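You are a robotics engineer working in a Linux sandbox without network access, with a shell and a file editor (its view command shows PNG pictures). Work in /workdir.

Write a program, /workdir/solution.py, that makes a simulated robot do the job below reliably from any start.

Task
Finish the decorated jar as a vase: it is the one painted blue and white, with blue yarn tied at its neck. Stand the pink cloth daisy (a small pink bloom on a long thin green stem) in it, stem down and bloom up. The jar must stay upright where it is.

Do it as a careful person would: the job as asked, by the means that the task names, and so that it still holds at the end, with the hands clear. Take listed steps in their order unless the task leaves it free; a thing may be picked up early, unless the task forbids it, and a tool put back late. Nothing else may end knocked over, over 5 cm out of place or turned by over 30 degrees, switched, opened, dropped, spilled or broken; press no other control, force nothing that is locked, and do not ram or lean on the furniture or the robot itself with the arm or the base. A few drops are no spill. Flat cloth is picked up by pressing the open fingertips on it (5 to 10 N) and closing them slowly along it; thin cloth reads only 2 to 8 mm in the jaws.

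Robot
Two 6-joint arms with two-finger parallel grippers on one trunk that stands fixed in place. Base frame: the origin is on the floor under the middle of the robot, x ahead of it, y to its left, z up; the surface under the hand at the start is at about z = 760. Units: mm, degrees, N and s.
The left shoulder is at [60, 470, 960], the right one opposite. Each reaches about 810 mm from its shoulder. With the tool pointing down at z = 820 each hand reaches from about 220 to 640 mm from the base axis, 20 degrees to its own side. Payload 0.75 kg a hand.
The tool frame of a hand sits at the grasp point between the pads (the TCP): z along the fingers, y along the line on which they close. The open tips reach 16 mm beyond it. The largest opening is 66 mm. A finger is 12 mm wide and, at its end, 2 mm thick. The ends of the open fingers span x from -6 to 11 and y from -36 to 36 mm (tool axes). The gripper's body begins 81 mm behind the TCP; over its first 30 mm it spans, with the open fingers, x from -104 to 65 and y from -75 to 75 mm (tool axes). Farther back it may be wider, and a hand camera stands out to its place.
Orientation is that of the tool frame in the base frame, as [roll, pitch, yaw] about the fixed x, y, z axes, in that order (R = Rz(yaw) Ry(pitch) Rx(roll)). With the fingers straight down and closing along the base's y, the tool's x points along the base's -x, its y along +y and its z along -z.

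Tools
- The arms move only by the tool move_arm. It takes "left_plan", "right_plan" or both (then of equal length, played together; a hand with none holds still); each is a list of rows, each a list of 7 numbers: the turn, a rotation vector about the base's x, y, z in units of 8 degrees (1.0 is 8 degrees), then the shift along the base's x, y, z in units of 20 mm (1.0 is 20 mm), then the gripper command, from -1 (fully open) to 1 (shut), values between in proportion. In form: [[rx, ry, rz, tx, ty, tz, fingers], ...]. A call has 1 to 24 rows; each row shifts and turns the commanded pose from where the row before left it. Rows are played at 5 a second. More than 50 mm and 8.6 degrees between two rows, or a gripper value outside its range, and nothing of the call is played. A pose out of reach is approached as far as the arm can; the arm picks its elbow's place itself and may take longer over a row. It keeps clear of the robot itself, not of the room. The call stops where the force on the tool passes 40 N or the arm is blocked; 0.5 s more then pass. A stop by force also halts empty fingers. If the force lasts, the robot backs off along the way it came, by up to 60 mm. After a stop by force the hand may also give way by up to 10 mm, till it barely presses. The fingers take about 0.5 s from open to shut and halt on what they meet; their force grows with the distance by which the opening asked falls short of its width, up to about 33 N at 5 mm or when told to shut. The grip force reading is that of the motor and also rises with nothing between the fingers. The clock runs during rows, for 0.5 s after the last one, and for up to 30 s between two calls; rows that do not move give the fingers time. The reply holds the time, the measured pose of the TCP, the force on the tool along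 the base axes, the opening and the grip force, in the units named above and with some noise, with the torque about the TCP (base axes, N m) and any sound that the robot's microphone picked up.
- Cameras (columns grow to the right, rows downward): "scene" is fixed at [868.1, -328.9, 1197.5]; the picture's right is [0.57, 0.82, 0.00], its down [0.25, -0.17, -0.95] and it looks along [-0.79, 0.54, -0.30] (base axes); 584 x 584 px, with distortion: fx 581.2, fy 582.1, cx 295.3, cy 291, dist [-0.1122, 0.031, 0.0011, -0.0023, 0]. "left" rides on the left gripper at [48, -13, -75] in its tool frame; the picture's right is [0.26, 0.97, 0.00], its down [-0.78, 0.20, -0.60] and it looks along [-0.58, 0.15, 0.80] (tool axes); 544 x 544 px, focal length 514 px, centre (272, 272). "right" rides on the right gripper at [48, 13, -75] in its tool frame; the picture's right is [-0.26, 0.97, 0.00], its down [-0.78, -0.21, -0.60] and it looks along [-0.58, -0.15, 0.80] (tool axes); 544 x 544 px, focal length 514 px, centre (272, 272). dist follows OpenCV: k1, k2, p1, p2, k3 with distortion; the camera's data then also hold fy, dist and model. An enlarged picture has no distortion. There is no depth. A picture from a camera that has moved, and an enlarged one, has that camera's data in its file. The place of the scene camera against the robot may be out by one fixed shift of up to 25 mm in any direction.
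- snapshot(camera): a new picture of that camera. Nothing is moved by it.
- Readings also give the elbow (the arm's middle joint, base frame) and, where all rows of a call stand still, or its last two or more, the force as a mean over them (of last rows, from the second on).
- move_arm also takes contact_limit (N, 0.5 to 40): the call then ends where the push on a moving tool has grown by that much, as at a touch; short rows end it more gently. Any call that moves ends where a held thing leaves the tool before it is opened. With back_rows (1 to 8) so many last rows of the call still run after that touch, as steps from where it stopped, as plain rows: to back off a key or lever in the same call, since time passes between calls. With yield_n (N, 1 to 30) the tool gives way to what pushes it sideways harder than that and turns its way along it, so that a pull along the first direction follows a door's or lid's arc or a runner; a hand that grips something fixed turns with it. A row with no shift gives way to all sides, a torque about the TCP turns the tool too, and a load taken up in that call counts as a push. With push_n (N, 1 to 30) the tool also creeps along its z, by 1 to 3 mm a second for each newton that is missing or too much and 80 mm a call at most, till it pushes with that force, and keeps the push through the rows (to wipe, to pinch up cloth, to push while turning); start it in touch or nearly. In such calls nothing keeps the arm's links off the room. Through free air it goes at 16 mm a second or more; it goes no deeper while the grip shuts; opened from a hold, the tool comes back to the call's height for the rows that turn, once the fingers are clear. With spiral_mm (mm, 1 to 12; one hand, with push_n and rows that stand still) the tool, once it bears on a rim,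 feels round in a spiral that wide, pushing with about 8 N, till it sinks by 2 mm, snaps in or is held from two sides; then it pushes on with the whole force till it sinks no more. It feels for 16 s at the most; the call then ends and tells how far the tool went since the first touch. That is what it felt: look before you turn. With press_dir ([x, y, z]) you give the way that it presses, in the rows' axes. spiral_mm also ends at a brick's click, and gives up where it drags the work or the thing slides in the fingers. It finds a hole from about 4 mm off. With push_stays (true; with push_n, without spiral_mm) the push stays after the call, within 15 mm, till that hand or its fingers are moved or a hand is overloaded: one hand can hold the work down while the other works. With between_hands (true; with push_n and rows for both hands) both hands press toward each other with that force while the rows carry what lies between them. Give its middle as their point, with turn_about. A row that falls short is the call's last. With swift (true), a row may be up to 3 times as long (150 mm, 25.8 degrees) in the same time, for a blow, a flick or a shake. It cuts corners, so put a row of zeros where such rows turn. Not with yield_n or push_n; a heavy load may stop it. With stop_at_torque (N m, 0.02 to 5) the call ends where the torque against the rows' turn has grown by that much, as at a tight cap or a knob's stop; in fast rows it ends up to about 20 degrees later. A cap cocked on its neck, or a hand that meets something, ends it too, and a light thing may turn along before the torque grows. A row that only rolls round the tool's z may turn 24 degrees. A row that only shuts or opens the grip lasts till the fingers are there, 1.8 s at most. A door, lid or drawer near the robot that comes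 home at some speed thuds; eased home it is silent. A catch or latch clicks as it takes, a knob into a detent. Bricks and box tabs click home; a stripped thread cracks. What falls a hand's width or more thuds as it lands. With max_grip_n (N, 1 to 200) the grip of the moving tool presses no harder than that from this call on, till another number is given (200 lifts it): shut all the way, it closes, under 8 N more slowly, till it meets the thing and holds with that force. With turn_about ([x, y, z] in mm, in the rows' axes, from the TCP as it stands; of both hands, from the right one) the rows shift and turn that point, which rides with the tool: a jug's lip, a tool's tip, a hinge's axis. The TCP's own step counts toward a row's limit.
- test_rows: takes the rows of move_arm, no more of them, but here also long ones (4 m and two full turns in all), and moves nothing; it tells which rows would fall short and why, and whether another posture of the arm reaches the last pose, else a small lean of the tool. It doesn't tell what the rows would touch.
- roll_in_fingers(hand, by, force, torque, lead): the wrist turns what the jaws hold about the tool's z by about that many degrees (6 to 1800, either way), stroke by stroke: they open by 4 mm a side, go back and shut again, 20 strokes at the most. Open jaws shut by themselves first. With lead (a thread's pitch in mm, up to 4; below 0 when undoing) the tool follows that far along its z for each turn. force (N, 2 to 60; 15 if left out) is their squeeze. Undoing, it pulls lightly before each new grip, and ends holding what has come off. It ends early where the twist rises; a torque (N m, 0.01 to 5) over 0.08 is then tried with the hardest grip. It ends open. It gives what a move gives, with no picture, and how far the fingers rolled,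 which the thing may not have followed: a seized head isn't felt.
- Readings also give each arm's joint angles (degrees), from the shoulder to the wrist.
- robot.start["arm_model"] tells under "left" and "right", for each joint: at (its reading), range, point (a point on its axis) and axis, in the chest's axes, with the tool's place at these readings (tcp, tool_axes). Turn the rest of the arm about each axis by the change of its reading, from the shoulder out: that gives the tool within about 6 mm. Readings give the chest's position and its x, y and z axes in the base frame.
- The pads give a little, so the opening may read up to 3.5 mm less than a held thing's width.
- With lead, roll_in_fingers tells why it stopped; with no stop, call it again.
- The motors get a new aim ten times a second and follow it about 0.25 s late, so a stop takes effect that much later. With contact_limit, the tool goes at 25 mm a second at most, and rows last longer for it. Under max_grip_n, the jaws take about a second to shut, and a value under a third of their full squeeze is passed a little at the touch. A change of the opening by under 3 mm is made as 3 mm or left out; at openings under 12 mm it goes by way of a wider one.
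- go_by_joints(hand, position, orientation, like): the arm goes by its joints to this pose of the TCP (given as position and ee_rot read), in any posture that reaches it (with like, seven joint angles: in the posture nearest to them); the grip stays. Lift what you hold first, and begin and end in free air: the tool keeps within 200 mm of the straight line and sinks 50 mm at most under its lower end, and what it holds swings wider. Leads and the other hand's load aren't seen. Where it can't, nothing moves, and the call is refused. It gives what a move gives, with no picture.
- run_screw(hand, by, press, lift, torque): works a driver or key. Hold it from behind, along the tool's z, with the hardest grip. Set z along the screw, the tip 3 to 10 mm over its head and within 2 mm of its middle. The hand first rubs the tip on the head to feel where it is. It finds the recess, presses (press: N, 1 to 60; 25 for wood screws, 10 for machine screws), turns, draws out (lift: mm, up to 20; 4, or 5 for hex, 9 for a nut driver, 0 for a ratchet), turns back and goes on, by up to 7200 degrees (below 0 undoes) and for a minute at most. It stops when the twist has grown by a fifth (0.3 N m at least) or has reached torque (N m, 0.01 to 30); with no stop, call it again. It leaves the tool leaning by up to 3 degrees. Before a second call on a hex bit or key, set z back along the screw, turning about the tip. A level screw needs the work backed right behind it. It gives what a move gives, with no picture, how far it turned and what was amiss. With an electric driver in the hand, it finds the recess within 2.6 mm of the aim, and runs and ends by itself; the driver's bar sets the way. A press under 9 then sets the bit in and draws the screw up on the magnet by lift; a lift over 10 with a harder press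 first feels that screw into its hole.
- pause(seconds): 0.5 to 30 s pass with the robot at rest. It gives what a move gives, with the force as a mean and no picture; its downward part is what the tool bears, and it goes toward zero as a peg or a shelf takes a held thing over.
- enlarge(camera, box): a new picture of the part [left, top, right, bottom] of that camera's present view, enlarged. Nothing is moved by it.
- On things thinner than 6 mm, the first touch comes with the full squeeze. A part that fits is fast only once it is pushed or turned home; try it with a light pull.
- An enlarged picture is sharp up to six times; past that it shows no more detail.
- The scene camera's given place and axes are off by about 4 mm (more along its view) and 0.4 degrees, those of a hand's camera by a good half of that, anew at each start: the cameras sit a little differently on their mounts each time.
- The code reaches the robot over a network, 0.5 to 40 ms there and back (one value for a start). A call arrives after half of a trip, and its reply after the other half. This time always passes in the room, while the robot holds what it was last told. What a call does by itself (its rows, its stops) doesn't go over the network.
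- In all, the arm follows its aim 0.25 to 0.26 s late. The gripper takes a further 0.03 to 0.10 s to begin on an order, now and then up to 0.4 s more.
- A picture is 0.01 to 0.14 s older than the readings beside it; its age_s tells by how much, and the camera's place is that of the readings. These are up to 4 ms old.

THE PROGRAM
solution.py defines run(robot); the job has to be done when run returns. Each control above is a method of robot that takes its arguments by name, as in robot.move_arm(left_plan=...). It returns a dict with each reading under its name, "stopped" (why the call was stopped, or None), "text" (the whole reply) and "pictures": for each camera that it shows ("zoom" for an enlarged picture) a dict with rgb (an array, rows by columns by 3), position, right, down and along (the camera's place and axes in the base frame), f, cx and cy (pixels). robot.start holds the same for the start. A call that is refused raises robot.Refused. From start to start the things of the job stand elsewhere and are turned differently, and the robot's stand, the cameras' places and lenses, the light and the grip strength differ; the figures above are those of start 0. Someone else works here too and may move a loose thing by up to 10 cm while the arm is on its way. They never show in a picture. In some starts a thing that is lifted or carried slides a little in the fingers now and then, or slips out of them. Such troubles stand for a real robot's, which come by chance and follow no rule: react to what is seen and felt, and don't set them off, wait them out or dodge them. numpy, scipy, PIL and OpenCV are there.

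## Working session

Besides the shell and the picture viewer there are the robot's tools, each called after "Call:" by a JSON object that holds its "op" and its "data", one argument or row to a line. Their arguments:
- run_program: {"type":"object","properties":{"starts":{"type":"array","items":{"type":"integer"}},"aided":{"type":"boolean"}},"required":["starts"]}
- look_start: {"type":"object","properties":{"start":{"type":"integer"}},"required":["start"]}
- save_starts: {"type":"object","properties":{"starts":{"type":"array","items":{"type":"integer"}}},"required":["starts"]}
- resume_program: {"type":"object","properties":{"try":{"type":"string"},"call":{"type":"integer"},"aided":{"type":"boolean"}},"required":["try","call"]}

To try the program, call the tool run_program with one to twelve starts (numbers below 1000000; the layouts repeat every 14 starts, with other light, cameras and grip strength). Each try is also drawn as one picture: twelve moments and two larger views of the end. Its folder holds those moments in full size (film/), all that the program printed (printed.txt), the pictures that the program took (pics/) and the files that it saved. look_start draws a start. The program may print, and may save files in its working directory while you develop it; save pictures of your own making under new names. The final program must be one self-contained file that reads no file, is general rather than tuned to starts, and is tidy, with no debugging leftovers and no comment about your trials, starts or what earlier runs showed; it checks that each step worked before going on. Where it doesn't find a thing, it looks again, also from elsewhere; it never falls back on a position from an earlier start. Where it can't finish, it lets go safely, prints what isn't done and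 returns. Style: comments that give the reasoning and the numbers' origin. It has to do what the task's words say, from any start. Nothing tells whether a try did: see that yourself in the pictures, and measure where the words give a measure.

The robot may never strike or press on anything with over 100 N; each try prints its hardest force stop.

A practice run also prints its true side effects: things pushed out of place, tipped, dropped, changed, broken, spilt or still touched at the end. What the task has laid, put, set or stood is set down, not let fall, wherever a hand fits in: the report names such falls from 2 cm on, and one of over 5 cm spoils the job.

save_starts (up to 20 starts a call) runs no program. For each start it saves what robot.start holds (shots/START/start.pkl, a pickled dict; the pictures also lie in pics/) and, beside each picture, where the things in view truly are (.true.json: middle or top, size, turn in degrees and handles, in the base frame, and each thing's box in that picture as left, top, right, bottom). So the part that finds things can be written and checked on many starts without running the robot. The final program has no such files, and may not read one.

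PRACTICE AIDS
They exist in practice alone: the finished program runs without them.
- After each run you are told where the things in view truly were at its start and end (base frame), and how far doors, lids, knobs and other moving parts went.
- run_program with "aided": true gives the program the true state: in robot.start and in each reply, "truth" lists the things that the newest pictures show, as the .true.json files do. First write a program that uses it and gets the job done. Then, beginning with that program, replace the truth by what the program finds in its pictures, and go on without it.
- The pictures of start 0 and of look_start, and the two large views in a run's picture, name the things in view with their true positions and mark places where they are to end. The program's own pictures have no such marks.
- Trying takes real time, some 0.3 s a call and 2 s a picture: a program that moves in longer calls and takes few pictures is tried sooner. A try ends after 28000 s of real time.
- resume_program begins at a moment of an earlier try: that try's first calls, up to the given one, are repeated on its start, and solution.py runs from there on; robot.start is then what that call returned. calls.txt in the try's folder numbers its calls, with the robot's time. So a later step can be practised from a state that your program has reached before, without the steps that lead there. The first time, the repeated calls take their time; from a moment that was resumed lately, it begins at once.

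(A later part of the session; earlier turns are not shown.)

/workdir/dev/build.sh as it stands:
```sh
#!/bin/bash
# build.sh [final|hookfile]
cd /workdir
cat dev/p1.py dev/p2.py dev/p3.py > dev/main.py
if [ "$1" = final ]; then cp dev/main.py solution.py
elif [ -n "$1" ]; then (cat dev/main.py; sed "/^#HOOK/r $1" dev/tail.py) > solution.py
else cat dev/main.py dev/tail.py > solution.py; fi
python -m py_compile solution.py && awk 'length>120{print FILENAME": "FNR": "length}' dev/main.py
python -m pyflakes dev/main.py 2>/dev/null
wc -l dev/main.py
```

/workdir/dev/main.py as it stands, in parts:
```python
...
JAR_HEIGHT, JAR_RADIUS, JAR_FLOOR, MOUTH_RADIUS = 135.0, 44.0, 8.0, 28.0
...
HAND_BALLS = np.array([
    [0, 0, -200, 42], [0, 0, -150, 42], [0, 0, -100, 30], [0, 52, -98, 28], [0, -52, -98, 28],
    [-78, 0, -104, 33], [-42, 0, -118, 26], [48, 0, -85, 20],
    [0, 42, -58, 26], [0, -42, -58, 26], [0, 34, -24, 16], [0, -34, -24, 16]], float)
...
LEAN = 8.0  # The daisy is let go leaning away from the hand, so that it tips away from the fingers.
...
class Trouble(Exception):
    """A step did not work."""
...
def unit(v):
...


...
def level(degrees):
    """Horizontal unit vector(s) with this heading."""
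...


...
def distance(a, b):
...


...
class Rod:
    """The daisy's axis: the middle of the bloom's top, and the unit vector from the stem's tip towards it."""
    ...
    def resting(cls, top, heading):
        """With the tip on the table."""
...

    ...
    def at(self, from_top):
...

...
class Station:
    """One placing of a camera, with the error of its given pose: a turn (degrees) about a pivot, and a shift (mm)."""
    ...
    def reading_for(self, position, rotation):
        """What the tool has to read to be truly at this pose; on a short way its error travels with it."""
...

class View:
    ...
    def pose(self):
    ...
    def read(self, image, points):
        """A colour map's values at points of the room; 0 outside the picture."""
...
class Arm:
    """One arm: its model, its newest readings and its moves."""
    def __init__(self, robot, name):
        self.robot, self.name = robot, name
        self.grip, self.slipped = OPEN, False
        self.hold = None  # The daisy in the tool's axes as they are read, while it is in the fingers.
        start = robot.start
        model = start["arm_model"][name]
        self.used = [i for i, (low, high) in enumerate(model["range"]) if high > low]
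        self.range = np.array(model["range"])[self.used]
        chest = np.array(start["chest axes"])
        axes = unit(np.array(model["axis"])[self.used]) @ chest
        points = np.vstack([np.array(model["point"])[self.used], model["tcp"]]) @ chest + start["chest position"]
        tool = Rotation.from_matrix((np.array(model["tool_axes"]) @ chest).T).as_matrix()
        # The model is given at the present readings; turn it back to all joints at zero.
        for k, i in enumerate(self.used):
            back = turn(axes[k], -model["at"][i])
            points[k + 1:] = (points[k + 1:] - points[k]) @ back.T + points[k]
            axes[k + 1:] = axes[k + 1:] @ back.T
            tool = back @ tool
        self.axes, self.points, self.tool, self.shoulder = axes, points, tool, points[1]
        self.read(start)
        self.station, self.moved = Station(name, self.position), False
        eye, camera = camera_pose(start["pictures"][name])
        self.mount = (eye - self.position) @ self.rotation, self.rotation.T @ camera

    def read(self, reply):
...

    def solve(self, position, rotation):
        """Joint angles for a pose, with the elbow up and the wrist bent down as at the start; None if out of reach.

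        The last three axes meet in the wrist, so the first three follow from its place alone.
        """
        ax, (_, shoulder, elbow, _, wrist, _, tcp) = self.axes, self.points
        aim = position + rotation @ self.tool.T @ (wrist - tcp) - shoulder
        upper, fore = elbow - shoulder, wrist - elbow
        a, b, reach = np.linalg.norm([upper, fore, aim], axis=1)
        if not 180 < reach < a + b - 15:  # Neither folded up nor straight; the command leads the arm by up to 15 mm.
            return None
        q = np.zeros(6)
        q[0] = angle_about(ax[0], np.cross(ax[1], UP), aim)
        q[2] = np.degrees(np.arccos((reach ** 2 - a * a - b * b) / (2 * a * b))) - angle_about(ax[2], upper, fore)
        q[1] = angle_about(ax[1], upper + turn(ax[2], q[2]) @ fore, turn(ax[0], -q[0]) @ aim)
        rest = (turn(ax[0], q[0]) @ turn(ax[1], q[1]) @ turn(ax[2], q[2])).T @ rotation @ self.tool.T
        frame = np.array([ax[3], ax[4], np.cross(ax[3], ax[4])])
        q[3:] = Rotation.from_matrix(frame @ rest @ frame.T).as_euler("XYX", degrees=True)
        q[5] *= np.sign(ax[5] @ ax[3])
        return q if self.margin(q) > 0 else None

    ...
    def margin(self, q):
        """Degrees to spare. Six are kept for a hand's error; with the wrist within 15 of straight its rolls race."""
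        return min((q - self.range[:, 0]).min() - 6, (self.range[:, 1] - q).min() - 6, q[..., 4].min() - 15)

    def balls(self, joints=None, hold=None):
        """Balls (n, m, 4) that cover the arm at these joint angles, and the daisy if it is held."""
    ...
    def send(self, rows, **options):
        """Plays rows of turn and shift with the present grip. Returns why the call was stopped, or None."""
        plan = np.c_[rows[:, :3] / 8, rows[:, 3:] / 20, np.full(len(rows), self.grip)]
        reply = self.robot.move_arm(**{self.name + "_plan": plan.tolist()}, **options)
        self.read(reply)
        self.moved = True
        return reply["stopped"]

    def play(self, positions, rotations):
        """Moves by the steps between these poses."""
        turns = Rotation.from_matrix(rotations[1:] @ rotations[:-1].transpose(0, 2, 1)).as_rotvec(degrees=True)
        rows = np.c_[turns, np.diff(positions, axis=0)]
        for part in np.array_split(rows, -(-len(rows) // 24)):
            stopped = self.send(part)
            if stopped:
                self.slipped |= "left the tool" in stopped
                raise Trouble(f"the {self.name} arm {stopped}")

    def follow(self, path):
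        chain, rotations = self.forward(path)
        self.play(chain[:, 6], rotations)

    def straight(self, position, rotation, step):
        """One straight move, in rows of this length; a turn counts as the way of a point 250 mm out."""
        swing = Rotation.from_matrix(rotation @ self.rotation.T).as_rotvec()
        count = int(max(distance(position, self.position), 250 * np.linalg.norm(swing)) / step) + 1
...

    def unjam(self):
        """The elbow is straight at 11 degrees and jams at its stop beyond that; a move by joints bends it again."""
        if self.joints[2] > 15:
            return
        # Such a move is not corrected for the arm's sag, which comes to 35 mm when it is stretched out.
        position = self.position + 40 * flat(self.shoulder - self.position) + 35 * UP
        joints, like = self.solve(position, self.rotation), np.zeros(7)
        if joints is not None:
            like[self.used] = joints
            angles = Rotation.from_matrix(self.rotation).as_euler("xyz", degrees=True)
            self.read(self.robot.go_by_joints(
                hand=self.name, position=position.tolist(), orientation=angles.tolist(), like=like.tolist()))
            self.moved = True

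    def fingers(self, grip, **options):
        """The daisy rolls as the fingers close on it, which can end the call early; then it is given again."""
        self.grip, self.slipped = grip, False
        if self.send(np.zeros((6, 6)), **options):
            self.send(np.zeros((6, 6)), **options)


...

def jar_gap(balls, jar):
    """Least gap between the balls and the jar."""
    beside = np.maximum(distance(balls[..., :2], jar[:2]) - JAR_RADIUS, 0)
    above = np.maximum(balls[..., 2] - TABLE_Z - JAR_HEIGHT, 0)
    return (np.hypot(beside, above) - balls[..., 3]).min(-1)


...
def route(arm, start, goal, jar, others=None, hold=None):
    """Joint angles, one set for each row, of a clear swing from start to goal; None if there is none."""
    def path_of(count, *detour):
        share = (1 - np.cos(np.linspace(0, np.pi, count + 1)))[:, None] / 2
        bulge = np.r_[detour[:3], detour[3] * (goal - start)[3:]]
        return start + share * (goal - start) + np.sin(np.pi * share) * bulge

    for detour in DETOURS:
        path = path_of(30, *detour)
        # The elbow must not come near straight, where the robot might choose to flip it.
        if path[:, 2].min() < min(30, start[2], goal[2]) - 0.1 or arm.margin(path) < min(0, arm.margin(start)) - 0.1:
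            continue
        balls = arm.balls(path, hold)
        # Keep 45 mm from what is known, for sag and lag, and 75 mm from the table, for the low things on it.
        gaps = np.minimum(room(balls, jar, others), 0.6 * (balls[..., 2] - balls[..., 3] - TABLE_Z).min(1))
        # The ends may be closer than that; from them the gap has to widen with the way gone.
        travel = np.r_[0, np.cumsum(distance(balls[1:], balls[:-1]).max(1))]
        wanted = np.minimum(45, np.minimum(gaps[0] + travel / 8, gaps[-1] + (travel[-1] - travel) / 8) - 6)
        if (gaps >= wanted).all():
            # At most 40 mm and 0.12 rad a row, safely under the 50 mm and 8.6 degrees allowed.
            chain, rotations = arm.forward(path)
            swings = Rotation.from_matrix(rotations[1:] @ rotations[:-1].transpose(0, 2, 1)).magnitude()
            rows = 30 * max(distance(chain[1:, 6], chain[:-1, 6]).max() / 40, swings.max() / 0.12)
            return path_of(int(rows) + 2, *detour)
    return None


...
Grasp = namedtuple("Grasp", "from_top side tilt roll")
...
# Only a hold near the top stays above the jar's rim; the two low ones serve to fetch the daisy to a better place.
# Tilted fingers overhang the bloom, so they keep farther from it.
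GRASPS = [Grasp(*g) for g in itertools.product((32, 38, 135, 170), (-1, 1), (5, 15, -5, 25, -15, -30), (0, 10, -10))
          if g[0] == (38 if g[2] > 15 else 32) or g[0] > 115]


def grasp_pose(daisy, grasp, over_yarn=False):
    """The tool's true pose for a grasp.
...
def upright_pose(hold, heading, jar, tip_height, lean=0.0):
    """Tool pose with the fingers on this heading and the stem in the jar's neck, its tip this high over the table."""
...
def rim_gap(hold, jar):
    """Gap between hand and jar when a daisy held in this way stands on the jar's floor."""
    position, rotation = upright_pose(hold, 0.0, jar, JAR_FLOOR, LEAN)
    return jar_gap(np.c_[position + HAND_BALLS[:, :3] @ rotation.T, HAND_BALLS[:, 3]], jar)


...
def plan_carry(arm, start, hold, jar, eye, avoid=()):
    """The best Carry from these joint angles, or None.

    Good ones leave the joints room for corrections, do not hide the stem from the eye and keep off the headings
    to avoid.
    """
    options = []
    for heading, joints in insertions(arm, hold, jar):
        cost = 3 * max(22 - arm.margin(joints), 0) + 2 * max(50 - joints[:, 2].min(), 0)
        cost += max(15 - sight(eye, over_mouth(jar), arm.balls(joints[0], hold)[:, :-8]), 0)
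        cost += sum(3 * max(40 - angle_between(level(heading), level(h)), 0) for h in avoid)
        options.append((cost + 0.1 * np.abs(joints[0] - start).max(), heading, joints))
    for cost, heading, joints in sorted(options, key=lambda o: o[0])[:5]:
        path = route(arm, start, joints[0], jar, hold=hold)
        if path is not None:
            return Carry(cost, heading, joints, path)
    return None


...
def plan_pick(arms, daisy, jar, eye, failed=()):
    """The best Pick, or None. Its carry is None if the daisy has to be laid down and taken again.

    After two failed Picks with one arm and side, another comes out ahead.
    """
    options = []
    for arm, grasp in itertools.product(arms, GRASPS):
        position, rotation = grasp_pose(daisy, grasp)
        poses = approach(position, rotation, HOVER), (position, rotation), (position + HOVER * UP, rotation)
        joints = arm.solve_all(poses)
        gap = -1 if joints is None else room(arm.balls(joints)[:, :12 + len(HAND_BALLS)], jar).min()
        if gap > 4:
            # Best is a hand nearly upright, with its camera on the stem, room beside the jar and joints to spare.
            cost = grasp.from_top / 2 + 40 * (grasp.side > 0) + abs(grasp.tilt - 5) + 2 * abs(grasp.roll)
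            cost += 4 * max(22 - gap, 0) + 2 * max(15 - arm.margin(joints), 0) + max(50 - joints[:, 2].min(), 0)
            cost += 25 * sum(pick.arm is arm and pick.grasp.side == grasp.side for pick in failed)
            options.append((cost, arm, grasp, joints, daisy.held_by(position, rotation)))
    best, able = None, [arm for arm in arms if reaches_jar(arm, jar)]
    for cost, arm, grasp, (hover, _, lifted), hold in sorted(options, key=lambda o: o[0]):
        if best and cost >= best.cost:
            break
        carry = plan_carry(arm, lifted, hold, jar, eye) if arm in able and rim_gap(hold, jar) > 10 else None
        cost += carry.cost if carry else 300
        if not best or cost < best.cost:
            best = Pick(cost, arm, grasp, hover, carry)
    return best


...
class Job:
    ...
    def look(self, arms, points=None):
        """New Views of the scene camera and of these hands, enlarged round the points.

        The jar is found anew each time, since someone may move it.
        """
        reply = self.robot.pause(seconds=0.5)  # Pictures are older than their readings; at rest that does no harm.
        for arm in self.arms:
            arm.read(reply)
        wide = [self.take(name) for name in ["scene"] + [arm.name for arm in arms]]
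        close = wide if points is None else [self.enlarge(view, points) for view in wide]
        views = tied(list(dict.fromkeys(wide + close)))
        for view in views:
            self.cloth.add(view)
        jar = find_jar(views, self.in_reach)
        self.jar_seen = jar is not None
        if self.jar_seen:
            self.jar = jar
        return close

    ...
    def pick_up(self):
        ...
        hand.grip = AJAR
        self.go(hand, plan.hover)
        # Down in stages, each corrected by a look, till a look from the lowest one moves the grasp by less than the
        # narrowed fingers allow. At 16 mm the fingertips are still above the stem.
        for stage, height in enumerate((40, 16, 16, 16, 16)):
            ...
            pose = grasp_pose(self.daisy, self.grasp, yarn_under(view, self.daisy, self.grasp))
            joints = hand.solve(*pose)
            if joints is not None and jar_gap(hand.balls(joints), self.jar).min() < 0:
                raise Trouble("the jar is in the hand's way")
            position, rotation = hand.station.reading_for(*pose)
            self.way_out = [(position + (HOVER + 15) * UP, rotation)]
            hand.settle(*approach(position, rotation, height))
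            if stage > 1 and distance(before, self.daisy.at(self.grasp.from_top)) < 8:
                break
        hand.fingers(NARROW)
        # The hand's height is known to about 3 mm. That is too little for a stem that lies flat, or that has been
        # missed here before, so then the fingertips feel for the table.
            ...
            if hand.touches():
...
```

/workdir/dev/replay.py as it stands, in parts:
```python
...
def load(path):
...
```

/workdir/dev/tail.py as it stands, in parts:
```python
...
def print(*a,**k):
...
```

```bash
cd /workdir && cp dev/p2.py dev/p2_v3.bak && cp dev/p3.py dev/p3_v3.bak && python3 - <<'E'
def edit(p,pairs):
    s=open(p).read()
    for a,b in pairs:
        assert s.count(a)==1,(a,s.count(a)); s=s.replace(a,b)
    open(p,'w').write(s)
s=open('dev/p2.py').read()
unjam=s[s.index('    def unjam(self):'):s.index('    def fingers(self')]
edit('dev/p2.py',[
(unjam,''),
('''        self.read(start)
        self.station, self.moved''','''        self.upper, self.fore = points[2] - points[1], points[4] - points[2]
        self.read(start)
        self.command = self.position, self.rotation  # The pose that the motors aim at; no reading tells it.
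        self.station, self.moved'''),
('''    def solve(self, position, rotation):
        """Joint angles for a pose, with the elbow up and the wrist bent down as at the start; None if out of reach.

        The last three axes meet in the wrist, so the first three follow from its place alone.
        """
        ax, (_, shoulder, elbow, _, wrist, _, tcp) = self.axes, self.points
        aim = position + rotation @ self.tool.T @ (wrist - tcp) - shoulder
        upper, fore = elbow - shoulder, wrist - elbow
        a, b, reach = np.linalg.norm([upper, fore, aim], axis=1)
        if not 180 < reach < a + b - 15:  # Neither folded up nor straight; the command leads the arm by up to 15 mm.
            return None
''','''    def to_wrist(self, position, rotation):
        """The way from the shoulder to the wrist with the tool at this pose (or at each of a stack of them)."""
        return position + rotation @ self.tool.T @ (self.points[4] - self.points[6]) - self.shoulder

    def solve(self, position, rotation, least=0):
        """Joint angles for a pose, with the elbow up and the wrist bent down as at the start.

        None if the joints would not have the least margin. The last three axes meet in the wrist, so the first
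        three follow from its place alone.
        """
        ax, upper, fore, aim = self.axes, self.upper, self.fore, self.to_wrist(position, rotation)
        a, b, reach = np.linalg.norm([upper, fore, aim], axis=1)
        if not 180 < reach < a + b:  # Nearer than that, the arm is folded up.
            return None
'''),
('return q if self.margin(q) > 0 else None','return q if self.margin(q) > least else None'),
('''        """Degrees to spare. Six are kept for a hand's error; with the wrist within 15 of straight its rolls race."""
        return min((q - self.range[:, 0]).min() - 6, (self.range[:, 1] - q).min() - 6, q[..., 4].min() - 15)
''','''        """Degrees to spare, of which six are kept for a hand's error.

        With the wrist within 15 of straight its rolls race. At 44 the elbow is only 25 mm from full stretch.
        """
        to_ends = np.minimum(q - self.range[:, 0], self.range[:, 1] - q)
        return min(to_ends.min() - 6, q[..., 4].min() - 15, q[..., 2].min() - 44)
'''),
('''        self.read(reply)
        self.moved = True
        return reply["stopped"]

    def play(self, positions, rotations):
        """Moves by the steps between these poses."""
''','''        self.read(reply)
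        self.moved = True
        position, rotation = self.command
        for step in Rotation.from_rotvec(rows[:, :3], degrees=True).as_matrix():
            rotation = step @ rotation
        # A stop puts the command back on the measured pose.
        self.command = (self.position, self.rotation) if reply["stopped"] else (position + rows[:, 3:].sum(0), rotation)
        return reply["stopped"]

    def play(self, positions, rotations):
        """Moves by the steps between these poses.

        They add to the command, which leads the soft arm by up to 30 mm. An elbow that is pulled straight by that
        tips over against its stop, so the command is drawn in wherever it comes within 15 mm of full stretch.
        """
        positions = positions - positions[0] + self.command[0]
        rotations = rotations @ rotations[0].T @ self.command[1]
        longest = np.linalg.norm(self.upper) + np.linalg.norm(self.fore) - 15
        reach = self.to_wrist(positions, rotations)[1:]
        positions[1:] -= unit(reach) * np.maximum(np.linalg.norm(reach, axis=1, keepdims=True) - longest, 0)
'''),
('''        # The elbow must not come near straight, where the robot might choose to flip it.
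        if path[:, 2].min() < min(30, start[2], goal[2]) - 0.1 or arm.margin(path) < min(0, arm.margin(start)) - 0.1:
''','''        if arm.margin(path) < min(0, arm.margin(start)) - 0.1:
'''),
('''# Tilted fingers overhang the bloom, so they keep farther from it.
GRASPS = [Grasp(*g) for g in itertools.product((32, 38, 135, 170), (-1, 1), (5, 15, -5, 25, -15, -30), (0, 10, -10))
          if g[0] == (38 if g[2] > 15 else 32) or g[0] > 115]
''','''# Tilted fingers overhang the bloom, so they keep farther from it. Each 10 degrees of lean reach 35 mm farther.
GRASPS = [Grasp(*g) for g in itertools.product((32, 38, 135, 170), (-1, 1), (5, 15, -5, 25, -15, -30),
                                               (0, 10, -10, 20, -20))
          if g[0] == (38 if g[2] > 15 else 32) or g[0] > 115]
'''),
('''        cost = 3 * max(22 - arm.margin(joints), 0) + 2 * max(50 - joints[:, 2].min(), 0)
''','''        cost = 3 * max(22 - arm.margin(joints), 0)
'''),
('''    After two failed Picks with one arm and side, another comes out ahead.
''','''    Each failed Pick makes joints to spare count for more; after two with one arm and side, another comes out ahead.
'''),
('''+ 2 * max(15 - arm.margin(joints), 0) + max(50 - joints[:, 2].min(), 0)
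''','''+ 3 * (1 + len(failed)) * max(15 - arm.margin(joints), 0)
'''),
])
edit('dev/p3.py',[
('''            joints = hand.solve(*pose)
            if joints is not None and jar_gap(hand.balls(joints), self.jar).min() < 0:
                raise Trouble("the jar is in the hand's way")
            position, rotation = hand.station.reading_for(*pose)
''','''            position, rotation = hand.station.reading_for(*pose)
            # The hand's error is known now, so the margin that was kept for it may be used.
            if hand.solve(position, rotation, least=-5) is None:
                raise Trouble("the grasp is out of reach")
            if jar_gap(hand_balls(*pose), self.jar) < 0:
                raise Trouble("the jar is in the hand's way")
'''),
('''        for arm in self.arms:
            arm.unjam()
''',''),
])
edit('dev/p2.py',[
('''    position, rotation = upright_pose(hold, 0.0, jar, JAR_FLOOR, LEAN)
    return jar_gap(np.c_[position + HAND_BALLS[:, :3] @ rotation.T, HAND_BALLS[:, 3]], jar)
''','''    return jar_gap(hand_balls(*upright_pose(hold, 0.0, jar, JAR_FLOOR, LEAN)), jar)
'''),
('''def jar_gap(balls, jar):
''','''def hand_balls(position, rotation):
    return np.c_[position + HAND_BALLS[:, :3] @ rotation.T, HAND_BALLS[:, 3]]


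def jar_gap(balls, jar):
'''),
])
E
dev/build.sh; cat > dev/e_far.py <<'E'
# far placements: how many goes until the corrected grasp is in reach
import sys,pickle,numpy as np,time
sys.path.insert(0,'dev')
from replay import load
from collections import Counter
np.set_printoptions(precision=0,suppress=True,linewidth=200)
m=load('dev/main.py')
class R: pass
log=pickle.load(open('runs/021_start322/log.pkl','rb')); r=R(); r.start=log[0][2]
arms=[m.Arm(r,n) for n in('left','right')]
eye=np.array(r.start['pictures']['scene']['position'])
jar=np.array([458,-85,760.]); d=m.Rod.resting(np.array([572,121,779.5]),84.)
f=[]
for k in range(4):
    p=m.plan_pick(arms,d,jar,eye,f); f.append(p); print(round(p.cost),p.arm.name,tuple(p.grasp),p.hover,p.carry and (p.carry.heading,p.carry.joints[:,2]))
rng=np.random.default_rng(int(sys.argv[1])); out=Counter()
L=[(455,115,91,405,-64),(405,232,-93,536,-87),(216,-702,-162,34,-927),(390,196,-137,545,79),(406,242,-35,411,-44),(377,164,-150,488,-59),(498,105,75,458,-85),(419,75,98,443,-114),(459,78,7,489,-51),(333,88,-72,460,-29),(370,247,-93,472,-84),(443,162,-106,503,-88),(361,141,-168,468,-87),(427,-12,146,479,-318)]
for n in range(int(sys.argv[2])):
    x,y,h,jx,jy=L[n%14]; jar=np.array([jx,jy,760.]); h+=rng.uniform(-15,15)
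    mid=np.array([x,y,0.])+rng.uniform(80,115)*m.level(rng.uniform(0,360))
    d=m.Rod.resting(np.r_[(mid+107*m.level(h))[:2],m.LYING_Z],h)
    pts=d.at(np.linspace(0,215,12))
    if m.distance(pts[:,:2],jar[:2]).min()<62 or (n%14!=2 and pts[0,0]<230) or (n%14==2 and pts[0,1]>-665): continue
    err={a.name:np.r_[rng.normal(0,3,3),rng.normal(0,4,3)] for a in arms}; f=[]; res='5x'
    for k in range(5):
        p=m.plan_pick(arms,d,jar,eye,f)
        if p is None: res='none'; break
        f.append(p); st=m.Station('x',np.zeros(3),err[p.arm.name])
        if p.arm.solve(*st.reading_for(*m.grasp_pose(d,p.grasp)),least=-5) is not None:
            res=('carry' if p.carry else 'relay')+str(k); break
    out[res]+=1
    if res!='carry0': print(res,n%14,d.top[:2],round(h),[(p.arm.name,tuple(p.grasp)) for p in f],flush=True)
print(out)
E
(python3 dev/e_far.py 1 210 > tmp/far1.txt &  python3 dev/e_far.py 2 210 > tmp/far2.txt & python3 dev/e_mc.py 1 100 > tmp/mc1.txt & python3 dev/e_mc.py 2 100 > tmp/mc2.txt; wait); cat tmp/far1.txt; tail -n +5 tmp/far2.txt; cat tmp/mc1.txt tmp/mc2.txt
```

```text
1467 dev/main.py
132 left (32, -1, 5, -20) [ 44.  53.  44. -13.  67. 130.] (330, array([ 65.,  78.,  74., 101.]))
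179 left (32, -1, 15, -20) [ 40.  46.  59.  -2.  53. 121.] (330, array([56., 74., 69., 97.]))
208 left (32, 1, 15, -20) [ 34.  39.  72.   1.  47. -66.] (330, array([58., 74., 70., 98.]))
239 left (32, -1, 15, -20) [ 40.  46.  59.  -2.  53. 121.] (330, array([56., 74., 69., 97.]))
relay0 13 [321. 129.] 155 [('left', (32, -1, 5, 0))]
none 8 [635.  12.] -2 []
relay0 8 [665.  87.] 17 [('left', (32, -1, -30, -20))]
relay0 13 [400.  87.] 155 [('left', (32, -1, 15, 0))]
none 6 [635. 142.] 65 []
relay0 2 [  23. -672.] -167 [('right', (170, -1, -30, -10))]
Counter({'carry0': 182, 'relay0': 4, 'none': 2})
relay0 13 [417. 105.] 150 [('left', (32, -1, 5, 0))]
relay0 13 [360. 126.] 149 [('left', (32, -1, 15, -10))]
relay0 13 [330. 170.] 133 [('left', (32, 1, 5, 0))]
relay0 2 [  65. -670.] -158 [('right', (170, -1, -5, 0))]
relay0 2 [ 105. -670.] -147 [('right', (135, -1, -15, 0))]
relay0 9 [416. -93.] -60 [('left', (170, -1, -5, 0))]
relay0 13 [352. 141.] 153 [('left', (32, -1, 15, 0))]
relay0 13 [399.  86.] 152 [('left', (38, -1, 25, 0))]
carry1 8 [644. 143.] 2 [('left', (32, -1, -15, -10)), ('left', (32, 1, -15, -10))]
relay0 13 [397.  84.] 155 [('left', (32, -1, 15, 0))]
Counter({'carry0': 171, 'relay0': 9, 'carry1': 1})
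Counter({'carry': 100}) 69
Counter({'carry': 100}) 69
```

```bash
cd /workdir && cat dev/build.sh && wc -l solution.py dev/main.py && ls runs | tail -5
```

```text
#!/bin/bash
# build.sh [final|hookfile]
cd /workdir
cat dev/p1.py dev/p2.py dev/p3.py > dev/main.py
if [ "$1" = final ]; then cp dev/main.py solution.py
elif [ -n "$1" ]; then (cat dev/main.py; sed "/^#HOOK/r $1" dev/tail.py) > solution.py
else cat dev/main.py dev/tail.py > solution.py; fi
python -m py_compile solution.py && awk 'length>120{print FILENAME": "FNR": "length}' dev/main.py
python -m pyflakes dev/main.py 2>/dev/null
wc -l dev/main.py
  1525 solution.py
  1467 dev/main.py
  2992 total
045_start538
046_start538
047_start538
048_start538
049_start538
```

```bash
cd /workdir && cat dev/p2.py
```

```text
# ---------------------------------------------------------------- the arms

class Arm:
    """One arm: its model, its newest readings and its moves."""

    def __init__(self, robot, name):
        self.robot, self.name = robot, name
        self.grip, self.slipped = OPEN, False
        self.hold = None  # The daisy in the tool's axes as they are read, while it is in the fingers.
        start = robot.start
        model = start["arm_model"][name]
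        self.used = [i for i, (low, high) in enumerate(model["range"]) if high > low]
        self.range = np.array(model["range"])[self.used]
        chest = np.array(start["chest axes"])
        axes = unit(np.array(model["axis"])[self.used]) @ chest
        points = np.vstack([np.array(model["point"])[self.used], model["tcp"]]) @ chest + start["chest position"]
        tool = Rotation.from_matrix((np.array(model["tool_axes"]) @ chest).T).as_matrix()
        # The model is given at the present readings; turn it back to all joints at zero.
        for k, i in enumerate(self.used):
            back = turn(axes[k], -model["at"][i])
            points[k + 1:] = (points[k + 1:] - points[k]) @ back.T + points[k]
            axes[k + 1:] = axes[k + 1:] @ back.T
            tool = back @ tool
        self.axes, self.points, self.tool, self.shoulder = axes, points, tool, points[1]
        self.upper, self.fore = points[2] - points[1], points[4] - points[2]
        self.read(start)
        self.command = self.position, self.rotation  # The pose that the motors aim at; no reading tells it.
        self.station, self.moved = Station(name, self.position), False
        eye, camera = camera_pose(start["pictures"][name])
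        self.mount = (eye - self.position) @ self.rotation, self.rotation.T @ camera

    def read(self, reply):
        self.position = np.array(reply[self.name + "_position"])
        self.rotation = Rotation.from_euler("xyz", reply[self.name + "_ee_rot"], degrees=True).as_matrix()
        self.joints = np.array(reply[self.name + "_joint angles"])[self.used]
        self.gap, self.squeeze = reply[self.name + "_finger_gap"], reply[self.name + "_grasp_force"]
        self.force = reply[self.name + "_wrist_force"]

    def forward(self, joints):
        """Joint points (n, 7, 3; the last is the TCP) and tool axes (n, 3, 3)."""
        joints = np.atleast_2d(joints)
        rotation, chain = np.eye(3), [np.tile(self.points[0], (len(joints), 1))]
        for k in range(6):
            rotation = rotation @ turn(self.axes[k], joints[:, k])
            chain.append(chain[-1] + rotation @ (self.points[k + 1] - self.points[k]))
        return np.stack(chain, 1), rotation @ self.tool

    def to_wrist(self, position, rotation):
        """The way from the shoulder to the wrist with the tool at this pose (or at each of a stack of them)."""
        return position + rotation @ self.tool.T @ (self.points[4] - self.points[6]) - self.shoulder

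    def solve(self, position, rotation, least=0):
        """Joint angles for a pose, with the elbow up and the wrist bent down as at the start.

        None if the joints would not have the least margin. The last three axes meet in the wrist, so the first
        three follow from its place alone.
        """
        ax, upper, fore, aim = self.axes, self.upper, self.fore, self.to_wrist(position, rotation)
        a, b, reach = np.linalg.norm([upper, fore, aim], axis=1)
        if not 180 < reach < a + b:  # Nearer than that, the arm is folded up.
            return None
        q = np.zeros(6)
        q[0] = angle_about(ax[0], np.cross(ax[1], UP), aim)
        q[2] = np.degrees(np.arccos((reach ** 2 - a * a - b * b) / (2 * a * b))) - angle_about(ax[2], upper, fore)
        q[1] = angle_about(ax[1], upper + turn(ax[2], q[2]) @ fore, turn(ax[0], -q[0]) @ aim)
        rest = (turn(ax[0], q[0]) @ turn(ax[1], q[1]) @ turn(ax[2], q[2])).T @ rotation @ self.tool.T
        frame = np.array([ax[3], ax[4], np.cross(ax[3], ax[4])])
        q[3:] = Rotation.from_matrix(frame @ rest @ frame.T).as_euler("XYX", degrees=True)
        q[5] *= np.sign(ax[5] @ ax[3])
        return q if self.margin(q) > least else None

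    def solve_all(self, poses):
        """Joint angles for poses that follow each other; None if one is out of reach or a joint would wrap round."""
        joints = []
        for pose in poses:
            q = self.solve(*pose)
            if q is None or (joints and np.abs(q - joints[-1]).max() > 70):
                return None
            joints.append(q)
        return np.array(joints)

    def margin(self, q):
        """Degrees to spare, of which six are kept for a hand's error.

        With the wrist within 15 of straight its rolls race. At 44 the elbow is only 25 mm from full stretch.
        """
        to_ends = np.minimum(q - self.range[:, 0], self.range[:, 1] - q)
        return min(to_ends.min() - 6, q[..., 4].min() - 15, q[..., 2].min() - 44)

    def balls(self, joints=None, hold=None):
        """Balls (n, m, 4) that cover the arm at these joint angles, and the daisy if it is held."""
        chain, rotation = self.forward(self.joints if joints is None else joints)
        steps = np.linspace(0, 1, 6)[:, None]
        links = [chain[:, None, i] * (1 - steps) + chain[:, None, j] * steps for i, j in ((1, 2), (2, 4))]
        riders, hold = HAND_BALLS, hold or self.hold
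        if hold:
            riders = np.r_[riders, np.c_[hold.at(np.linspace(0, DAISY_LENGTH, 8)), [BLOOM_RADIUS] + 7 * [5]]]
        centres = np.concatenate(links + [chain[:, None, 6] + riders[:, :3] @ rotation.transpose(0, 2, 1)], 1)
        radii = np.r_[np.full(12, 38.0), riders[:, 3]]  # The links are about 60 mm square.
        return np.dstack([centres, np.tile(radii, (len(centres), 1))])

    def faces(self, target):
        """Whether the hand's camera has the target in the middle third of its picture."""
        eye, axes = self.position + self.rotation @ self.mount[0], self.rotation @ self.mount[1]
        return angle_between(axes[:, 2], target - eye) < 9

    def send(self, rows, **options):
        """Plays rows of turn and shift with the present grip. Returns why the call was stopped, or None."""
        plan = np.c_[rows[:, :3] / 8, rows[:, 3:] / 20, np.full(len(rows), self.grip)]
        reply = self.robot.move_arm(**{self.name + "_plan": plan.tolist()}, **options)
        self.read(reply)
        self.moved = True
        position, rotation = self.command
        for step in Rotation.from_rotvec(rows[:, :3], degrees=True).as_matrix():
            rotation = step @ rotation
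        # A stop puts the command back on the measured pose.
        self.command = (self.position, self.rotation) if reply["stopped"] else (position + rows[:, 3:].sum(0), rotation)
        return reply["stopped"]

    def play(self, positions, rotations):
        """Moves by the steps between these poses.

        They add to the command, which leads the soft arm by up to 30 mm. An elbow that is pulled straight by that
        tips over against its stop, so the command is drawn in wherever it comes within 15 mm of full stretch.
        """
        positions = positions - positions[0] + self.command[0]
        rotations = rotations @ rotations[0].T @ self.command[1]
        longest = np.linalg.norm(self.upper) + np.linalg.norm(self.fore) - 15
        reach = self.to_wrist(positions, rotations)[1:]
        positions[1:] -= unit(reach) * np.maximum(np.linalg.norm(reach, axis=1, keepdims=True) - longest, 0)
        turns = Rotation.from_matrix(rotations[1:] @ rotations[:-1].transpose(0, 2, 1)).as_rotvec(degrees=True)
        rows = np.c_[turns, np.diff(positions, axis=0)]
        for part in np.array_split(rows, -(-len(rows) // 24)):
            stopped = self.send(part)
            if stopped:
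                self.slipped |= "left the tool" in stopped
                raise Trouble(f"the {self.name} arm {stopped}")

    def follow(self, path):
        chain, rotations = self.forward(path)
        self.play(chain[:, 6], rotations)

    def straight(self, position, rotation, step):
        """One straight move, in rows of this length; a turn counts as the way of a point 250 mm out."""
        swing = Rotation.from_matrix(rotation @ self.rotation.T).as_rotvec()
        count = int(max(distance(position, self.position), 250 * np.linalg.norm(swing)) / step) + 1
        share = np.r_[np.linspace(0, 1, count + 1), 1][:, None]
        self.play(self.position + share * (position - self.position),
                  Rotation.from_rotvec(share * swing).as_matrix() @ self.rotation)

    def touches(self):
        """On a way down, friction reads as an upward push of up to 10 N; a touch adds 2 N for each millimetre."""
        return self.force[2] > 12

    def settle(self, position, rotation, step=10.0, within=2.0):
        """The soft joints come to rest off their command, so what is left of the way is commanded again."""
        for _ in range(4):
            self.straight(position, rotation, step)
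            if distance(position, self.position) < within or self.touches():
                break
        if distance(position, self.position) > 12:
            raise Trouble(f"the {self.name} arm does not get to its place")

    def fingers(self, grip, **options):
        """The daisy rolls as the fingers close on it, which can end the call early; then it is given again."""
        self.grip, self.slipped = grip, False
        if self.send(np.zeros((6, 6)), **options):
            self.send(np.zeros((6, 6)), **options)


# ---------------------------------------------------------------- planning
# Costs are in rough degrees of wrist motion. They only rank choices that are all possible.

def hand_balls(position, rotation):
    return np.c_[position + HAND_BALLS[:, :3] @ rotation.T, HAND_BALLS[:, 3]]


def jar_gap(balls, jar):
    """Least gap between the balls and the jar."""
    beside = np.maximum(distance(balls[..., :2], jar[:2]) - JAR_RADIUS, 0)
    above = np.maximum(balls[..., 2] - TABLE_Z - JAR_HEIGHT, 0)
    return (np.hypot(beside, above) - balls[..., 3]).min(-1)


def room(balls, jar=None, others=None):
    """Least gap, for each posture, between the balls and the table, the robot's stand, the jar and other balls."""
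    centres = balls[..., :3]
    gaps = [centres[..., 2] - TABLE_Z, distance(centres, np.clip(centres, *PLANK)),
            distance(centres[..., :2], POLE) - 60]
    if others is not None:
        others = others.reshape(-1, 4)
        # The other arm's place is uncertain too, by about 20 mm.
        gaps.append((distance(centres[..., None, :], others[:, :3]) - others[:, 3]).min(-1) - 20)
    gap = (np.min(gaps, 0) - balls[..., 3]).min(-1)
    return gap if jar is None else np.minimum(gap, jar_gap(balls, jar))


def sight(eye, targets, balls):
    """Least gap between the balls and the lines from the eye to the targets."""
    balls, lines = balls.reshape(-1, 4), np.atleast_2d(targets) - eye
    centres = balls[:, :3] - eye
    share = np.clip(centres @ lines.T / (lines ** 2).sum(1), 0, 1)
    return (distance(centres[:, None], share[..., None] * lines) - balls[:, 3:]).min()


# Ways to bend a swing, the mildest first: bulges of the first three joints, and a lead or lag of the wrist.
DETOURS = sorted(itertools.product((0, -12, 12, -25, 25), (0, -8, -18, -32), (0, -14, 14), (0, -0.25, 0.25)),
                 key=lambda d: np.linalg.norm(np.multiply(d, (1, 0.8, 0.8, 40))))


def route(arm, start, goal, jar, others=None, hold=None):
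    """Joint angles, one set for each row, of a clear swing from start to goal; None if there is none."""
    def path_of(count, *detour):
        share = (1 - np.cos(np.linspace(0, np.pi, count + 1)))[:, None] / 2
        bulge = np.r_[detour[:3], detour[3] * (goal - start)[3:]]
        return start + share * (goal - start) + np.sin(np.pi * share) * bulge

    for detour in DETOURS:
        path = path_of(30, *detour)
        if arm.margin(path) < min(0, arm.margin(start)) - 0.1:
            continue
        balls = arm.balls(path, hold)
        # Keep 45 mm from what is known, for sag and lag, and 75 mm from the table, for the low things on it.
        gaps = np.minimum(room(balls, jar, others), 0.6 * (balls[..., 2] - balls[..., 3] - TABLE_Z).min(1))
        # The ends may be closer than that; from them the gap has to widen with the way gone.
        travel = np.r_[0, np.cumsum(distance(balls[1:], balls[:-1]).max(1))]
        wanted = np.minimum(45, np.minimum(gaps[0] + travel / 8, gaps[-1] + (travel[-1] - travel) / 8) - 6)
        if (gaps >= wanted).all():
            # At most 40 mm and 0.12 rad a row, safely under the 50 mm and 8.6 degrees allowed.
            chain, rotations = arm.forward(path)
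            swings = Rotation.from_matrix(rotations[1:] @ rotations[:-1].transpose(0, 2, 1)).magnitude()
            rows = 30 * max(distance(chain[1:, 6], chain[:-1, 6]).max() / 40, swings.max() / 0.12)
            return path_of(int(rows) + 2, *detour)
    return None


# A way to take the daisy from above: the place on its stem, the side of the hand's camera (-1: towards the tip),
# the fingers' tilt towards the tip and their roll about the stem.
Grasp = namedtuple("Grasp", "from_top side tilt roll")
# The stem is bare between the bloom's cup (to 14 mm from the top) and the leaves (43 to 115 mm), and below those.
# Only a hold near the top stays above the jar's rim; the two low ones serve to fetch the daisy to a better place.
# Tilted fingers overhang the bloom, so they keep farther from it. Each 10 degrees of lean reach 35 mm farther.
GRASPS = [Grasp(*g) for g in itertools.product((32, 38, 135, 170), (-1, 1), (5, 15, -5, 25, -15, -30),
                                               (0, 10, -10, 20, -20))
          if g[0] == (38 if g[2] > 15 else 32) or g[0] > 115]


def grasp_pose(daisy, grasp, over_yarn=False):
    """The tool's true pose for a grasp.

    For a stem that lies flat the fingertips are on the table. Over yarn they keep 5 mm up, as far as that leaves them
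    4 mm under the stem's middle.
    """
    across = unit(np.cross(UP, daisy.axis))
    y, z = -grasp.side * across, turn(across, grasp.tilt) @ np.cross(across, daisy.axis)
    rotation = turn(daisy.axis, grasp.roll) @ np.column_stack([np.cross(y, z), y, z])
    position = daisy.at(grasp.from_top) - rotation @ PINCH
    lowest = (position + FINGERTIPS @ rotation.T)[:, 2].min()
    floor = np.clip(daisy.at(grasp.from_top)[2] - 4, TABLE_Z, TABLE_Z + 5 * over_yarn)
    return position + max(floor - lowest, 0) * UP, rotation


def approach(position, rotation, height):
    """The pose at this height over a grasp.

    The last 16 mm are plumb. Above them the hand backs off along its camera's line of sight to the pinch, which
    keeps the stem in the picture.
    """
    back = rotation @ np.array([0.5, 0, -1])
    return position + 16 * UP + (height - 16) * back / back[2], rotation


def upright_pose(hold, heading, jar, tip_height, lean=0.0):
    """Tool pose with the fingers on this heading and the stem in the jar's neck, its tip this high over the table."""
    rotation = align(hold.axis, UP)
    rotation = turn(level(heading + 90), lean) @ turn(UP, angle_about(UP, rotation[:, 2], level(heading))) @ rotation
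    tip = Rod(jar + (JAR_HEIGHT - 25) * UP, rotation @ hold.axis).at_height(TABLE_Z + tip_height)
    return tip - rotation @ hold.tip, rotation


def rim_gap(hold, jar):
    """Gap between hand and jar when a daisy held in this way stands on the jar's floor."""
    return jar_gap(hand_balls(*upright_pose(hold, 0.0, jar, JAR_FLOOR, LEAN)), jar)


def over_mouth(jar):
    """Points of the stem over the jar that the cameras should see."""
    return jar + np.outer(JAR_HEIGHT + np.array([10, 70, 130]), UP)


def bloom_zone(jar):
    """The ball that holds the bloom of a standing daisy, whichever way it leans."""
    return np.array([[*jar[:2], STANDING_Z, 90.0]])


def insertions(arm, hold, jar):
    """Yields (heading, joint angles from over the mouth to the end of the retreat) for all headings in reach."""
    for heading in range(0, 360, 10):
        position, rotation = upright_pose(hold, heading, jar, JAR_FLOOR, LEAN)
        joints = arm.solve_all([upright_pose(hold, heading, jar, JAR_HEIGHT + 60), upright_pose(hold, heading, jar, 60),
                                (position, rotation), (position - RETREAT * level(heading), rotation)])
        if joints is not None and room(arm.balls(joints, hold)[:, :-8]).min() > 15:
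            yield heading, joints


class Carry(namedtuple("Carry", "cost heading joints path")):
    """The swing to the jar, and the joint angles of the insertion that follows it."""

    def postures(self):
        return np.r_[self.joints, self.path[::3]]


def plan_carry(arm, start, hold, jar, eye, avoid=()):
    """The best Carry from these joint angles, or None.

    Good ones leave the joints room for corrections, do not hide the stem from the eye and keep off the headings
    to avoid.
    """
    options = []
    for heading, joints in insertions(arm, hold, jar):
        cost = 3 * max(22 - arm.margin(joints), 0)
        cost += max(15 - sight(eye, over_mouth(jar), arm.balls(joints[0], hold)[:, :-8]), 0)
        cost += sum(3 * max(40 - angle_between(level(heading), level(h)), 0) for h in avoid)
        options.append((cost + 0.1 * np.abs(joints[0] - start).max(), heading, joints))
    for cost, heading, joints in sorted(options, key=lambda o: o[0])[:5]:
        path = route(arm, start, joints[0], jar, hold=hold)
        if path is not None:
            return Carry(cost, heading, joints, path)
    return None


def reaches_jar(arm, jar):
    """Whether the arm can stand a daisy that it holds in the plainest way in the jar."""
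    daisy = Rod.resting(LYING_Z * UP, 0.0)
    return any(insertions(arm, daisy.held_by(*grasp_pose(daisy, GRASPS[0])), jar))


Pick = namedtuple("Pick", "cost arm grasp hover carry")


def plan_pick(arms, daisy, jar, eye, failed=()):
    """The best Pick, or None. Its carry is None if the daisy has to be laid down and taken again.

    Each failed Pick makes joints to spare count for more; after two with one arm and side, another comes out ahead.
    """
    options = []
    for arm, grasp in itertools.product(arms, GRASPS):
        position, rotation = grasp_pose(daisy, grasp)
        poses = approach(position, rotation, HOVER), (position, rotation), (position + HOVER * UP, rotation)
        joints = arm.solve_all(poses)
        gap = -1 if joints is None else room(arm.balls(joints)[:, :12 + len(HAND_BALLS)], jar).min()
        if gap > 4:
            # Best is a hand nearly upright, with its camera on the stem, room beside the jar and joints to spare.
            cost = grasp.from_top / 2 + 40 * (grasp.side > 0) + abs(grasp.tilt - 5) + 2 * abs(grasp.roll)
            cost += 4 * max(22 - gap, 0) + 3 * (1 + len(failed)) * max(15 - arm.margin(joints), 0)
            cost += 25 * sum(pick.arm is arm and pick.grasp.side == grasp.side for pick in failed)
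            options.append((cost, arm, grasp, joints, daisy.held_by(position, rotation)))
    best, able = None, [arm for arm in arms if reaches_jar(arm, jar)]
    for cost, arm, grasp, (hover, _, lifted), hold in sorted(options, key=lambda o: o[0]):
        if best and cost >= best.cost:
            break
        carry = plan_carry(arm, lifted, hold, jar, eye) if arm in able and rim_gap(hold, jar) > 10 else None
        cost += carry.cost if carry else 300
        if not best or cost < best.cost:
            best = Pick(cost, arm, grasp, hover, carry)
    return best


def viewpoints(arm, target, slope):
    """Yields (cost, eye, joint angles) for places all round the shoulder, with the hand's camera on the target.

    Best is to look down by this slope from 400 mm; nearer, the picture would not hold the whole of a daisy. The hand
    keeps to the space over the robot and the front of the table: half a metre out, and not behind the stand.
    """
    for offset, height in itertools.product(square_grid(np.arange(-500, 501, 100.0)), (300, 380, 460, 540)):
        eye = np.r_[(arm.shoulder + offset)[:2], TABLE_Z + height]
        far, along = distance(eye, target), unit(target - eye)
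        if far > 400 and np.linalg.norm(offset) < 510 and eye[0] > PLANK[0, 0]:
            right = unit(np.cross(UP, along) + 1e-9)
            rotation = np.column_stack([right, np.cross(along, right), along]) @ arm.mount[1].T
            joints = arm.solve(eye - rotation @ arm.mount[0], rotation)
            if joints is not None:
                cost = far / 10 + abs(angle_between(along, UP) - 90 - slope) + 0.05 * np.abs(joints - arm.joints).max()
                yield cost, eye, joints
```

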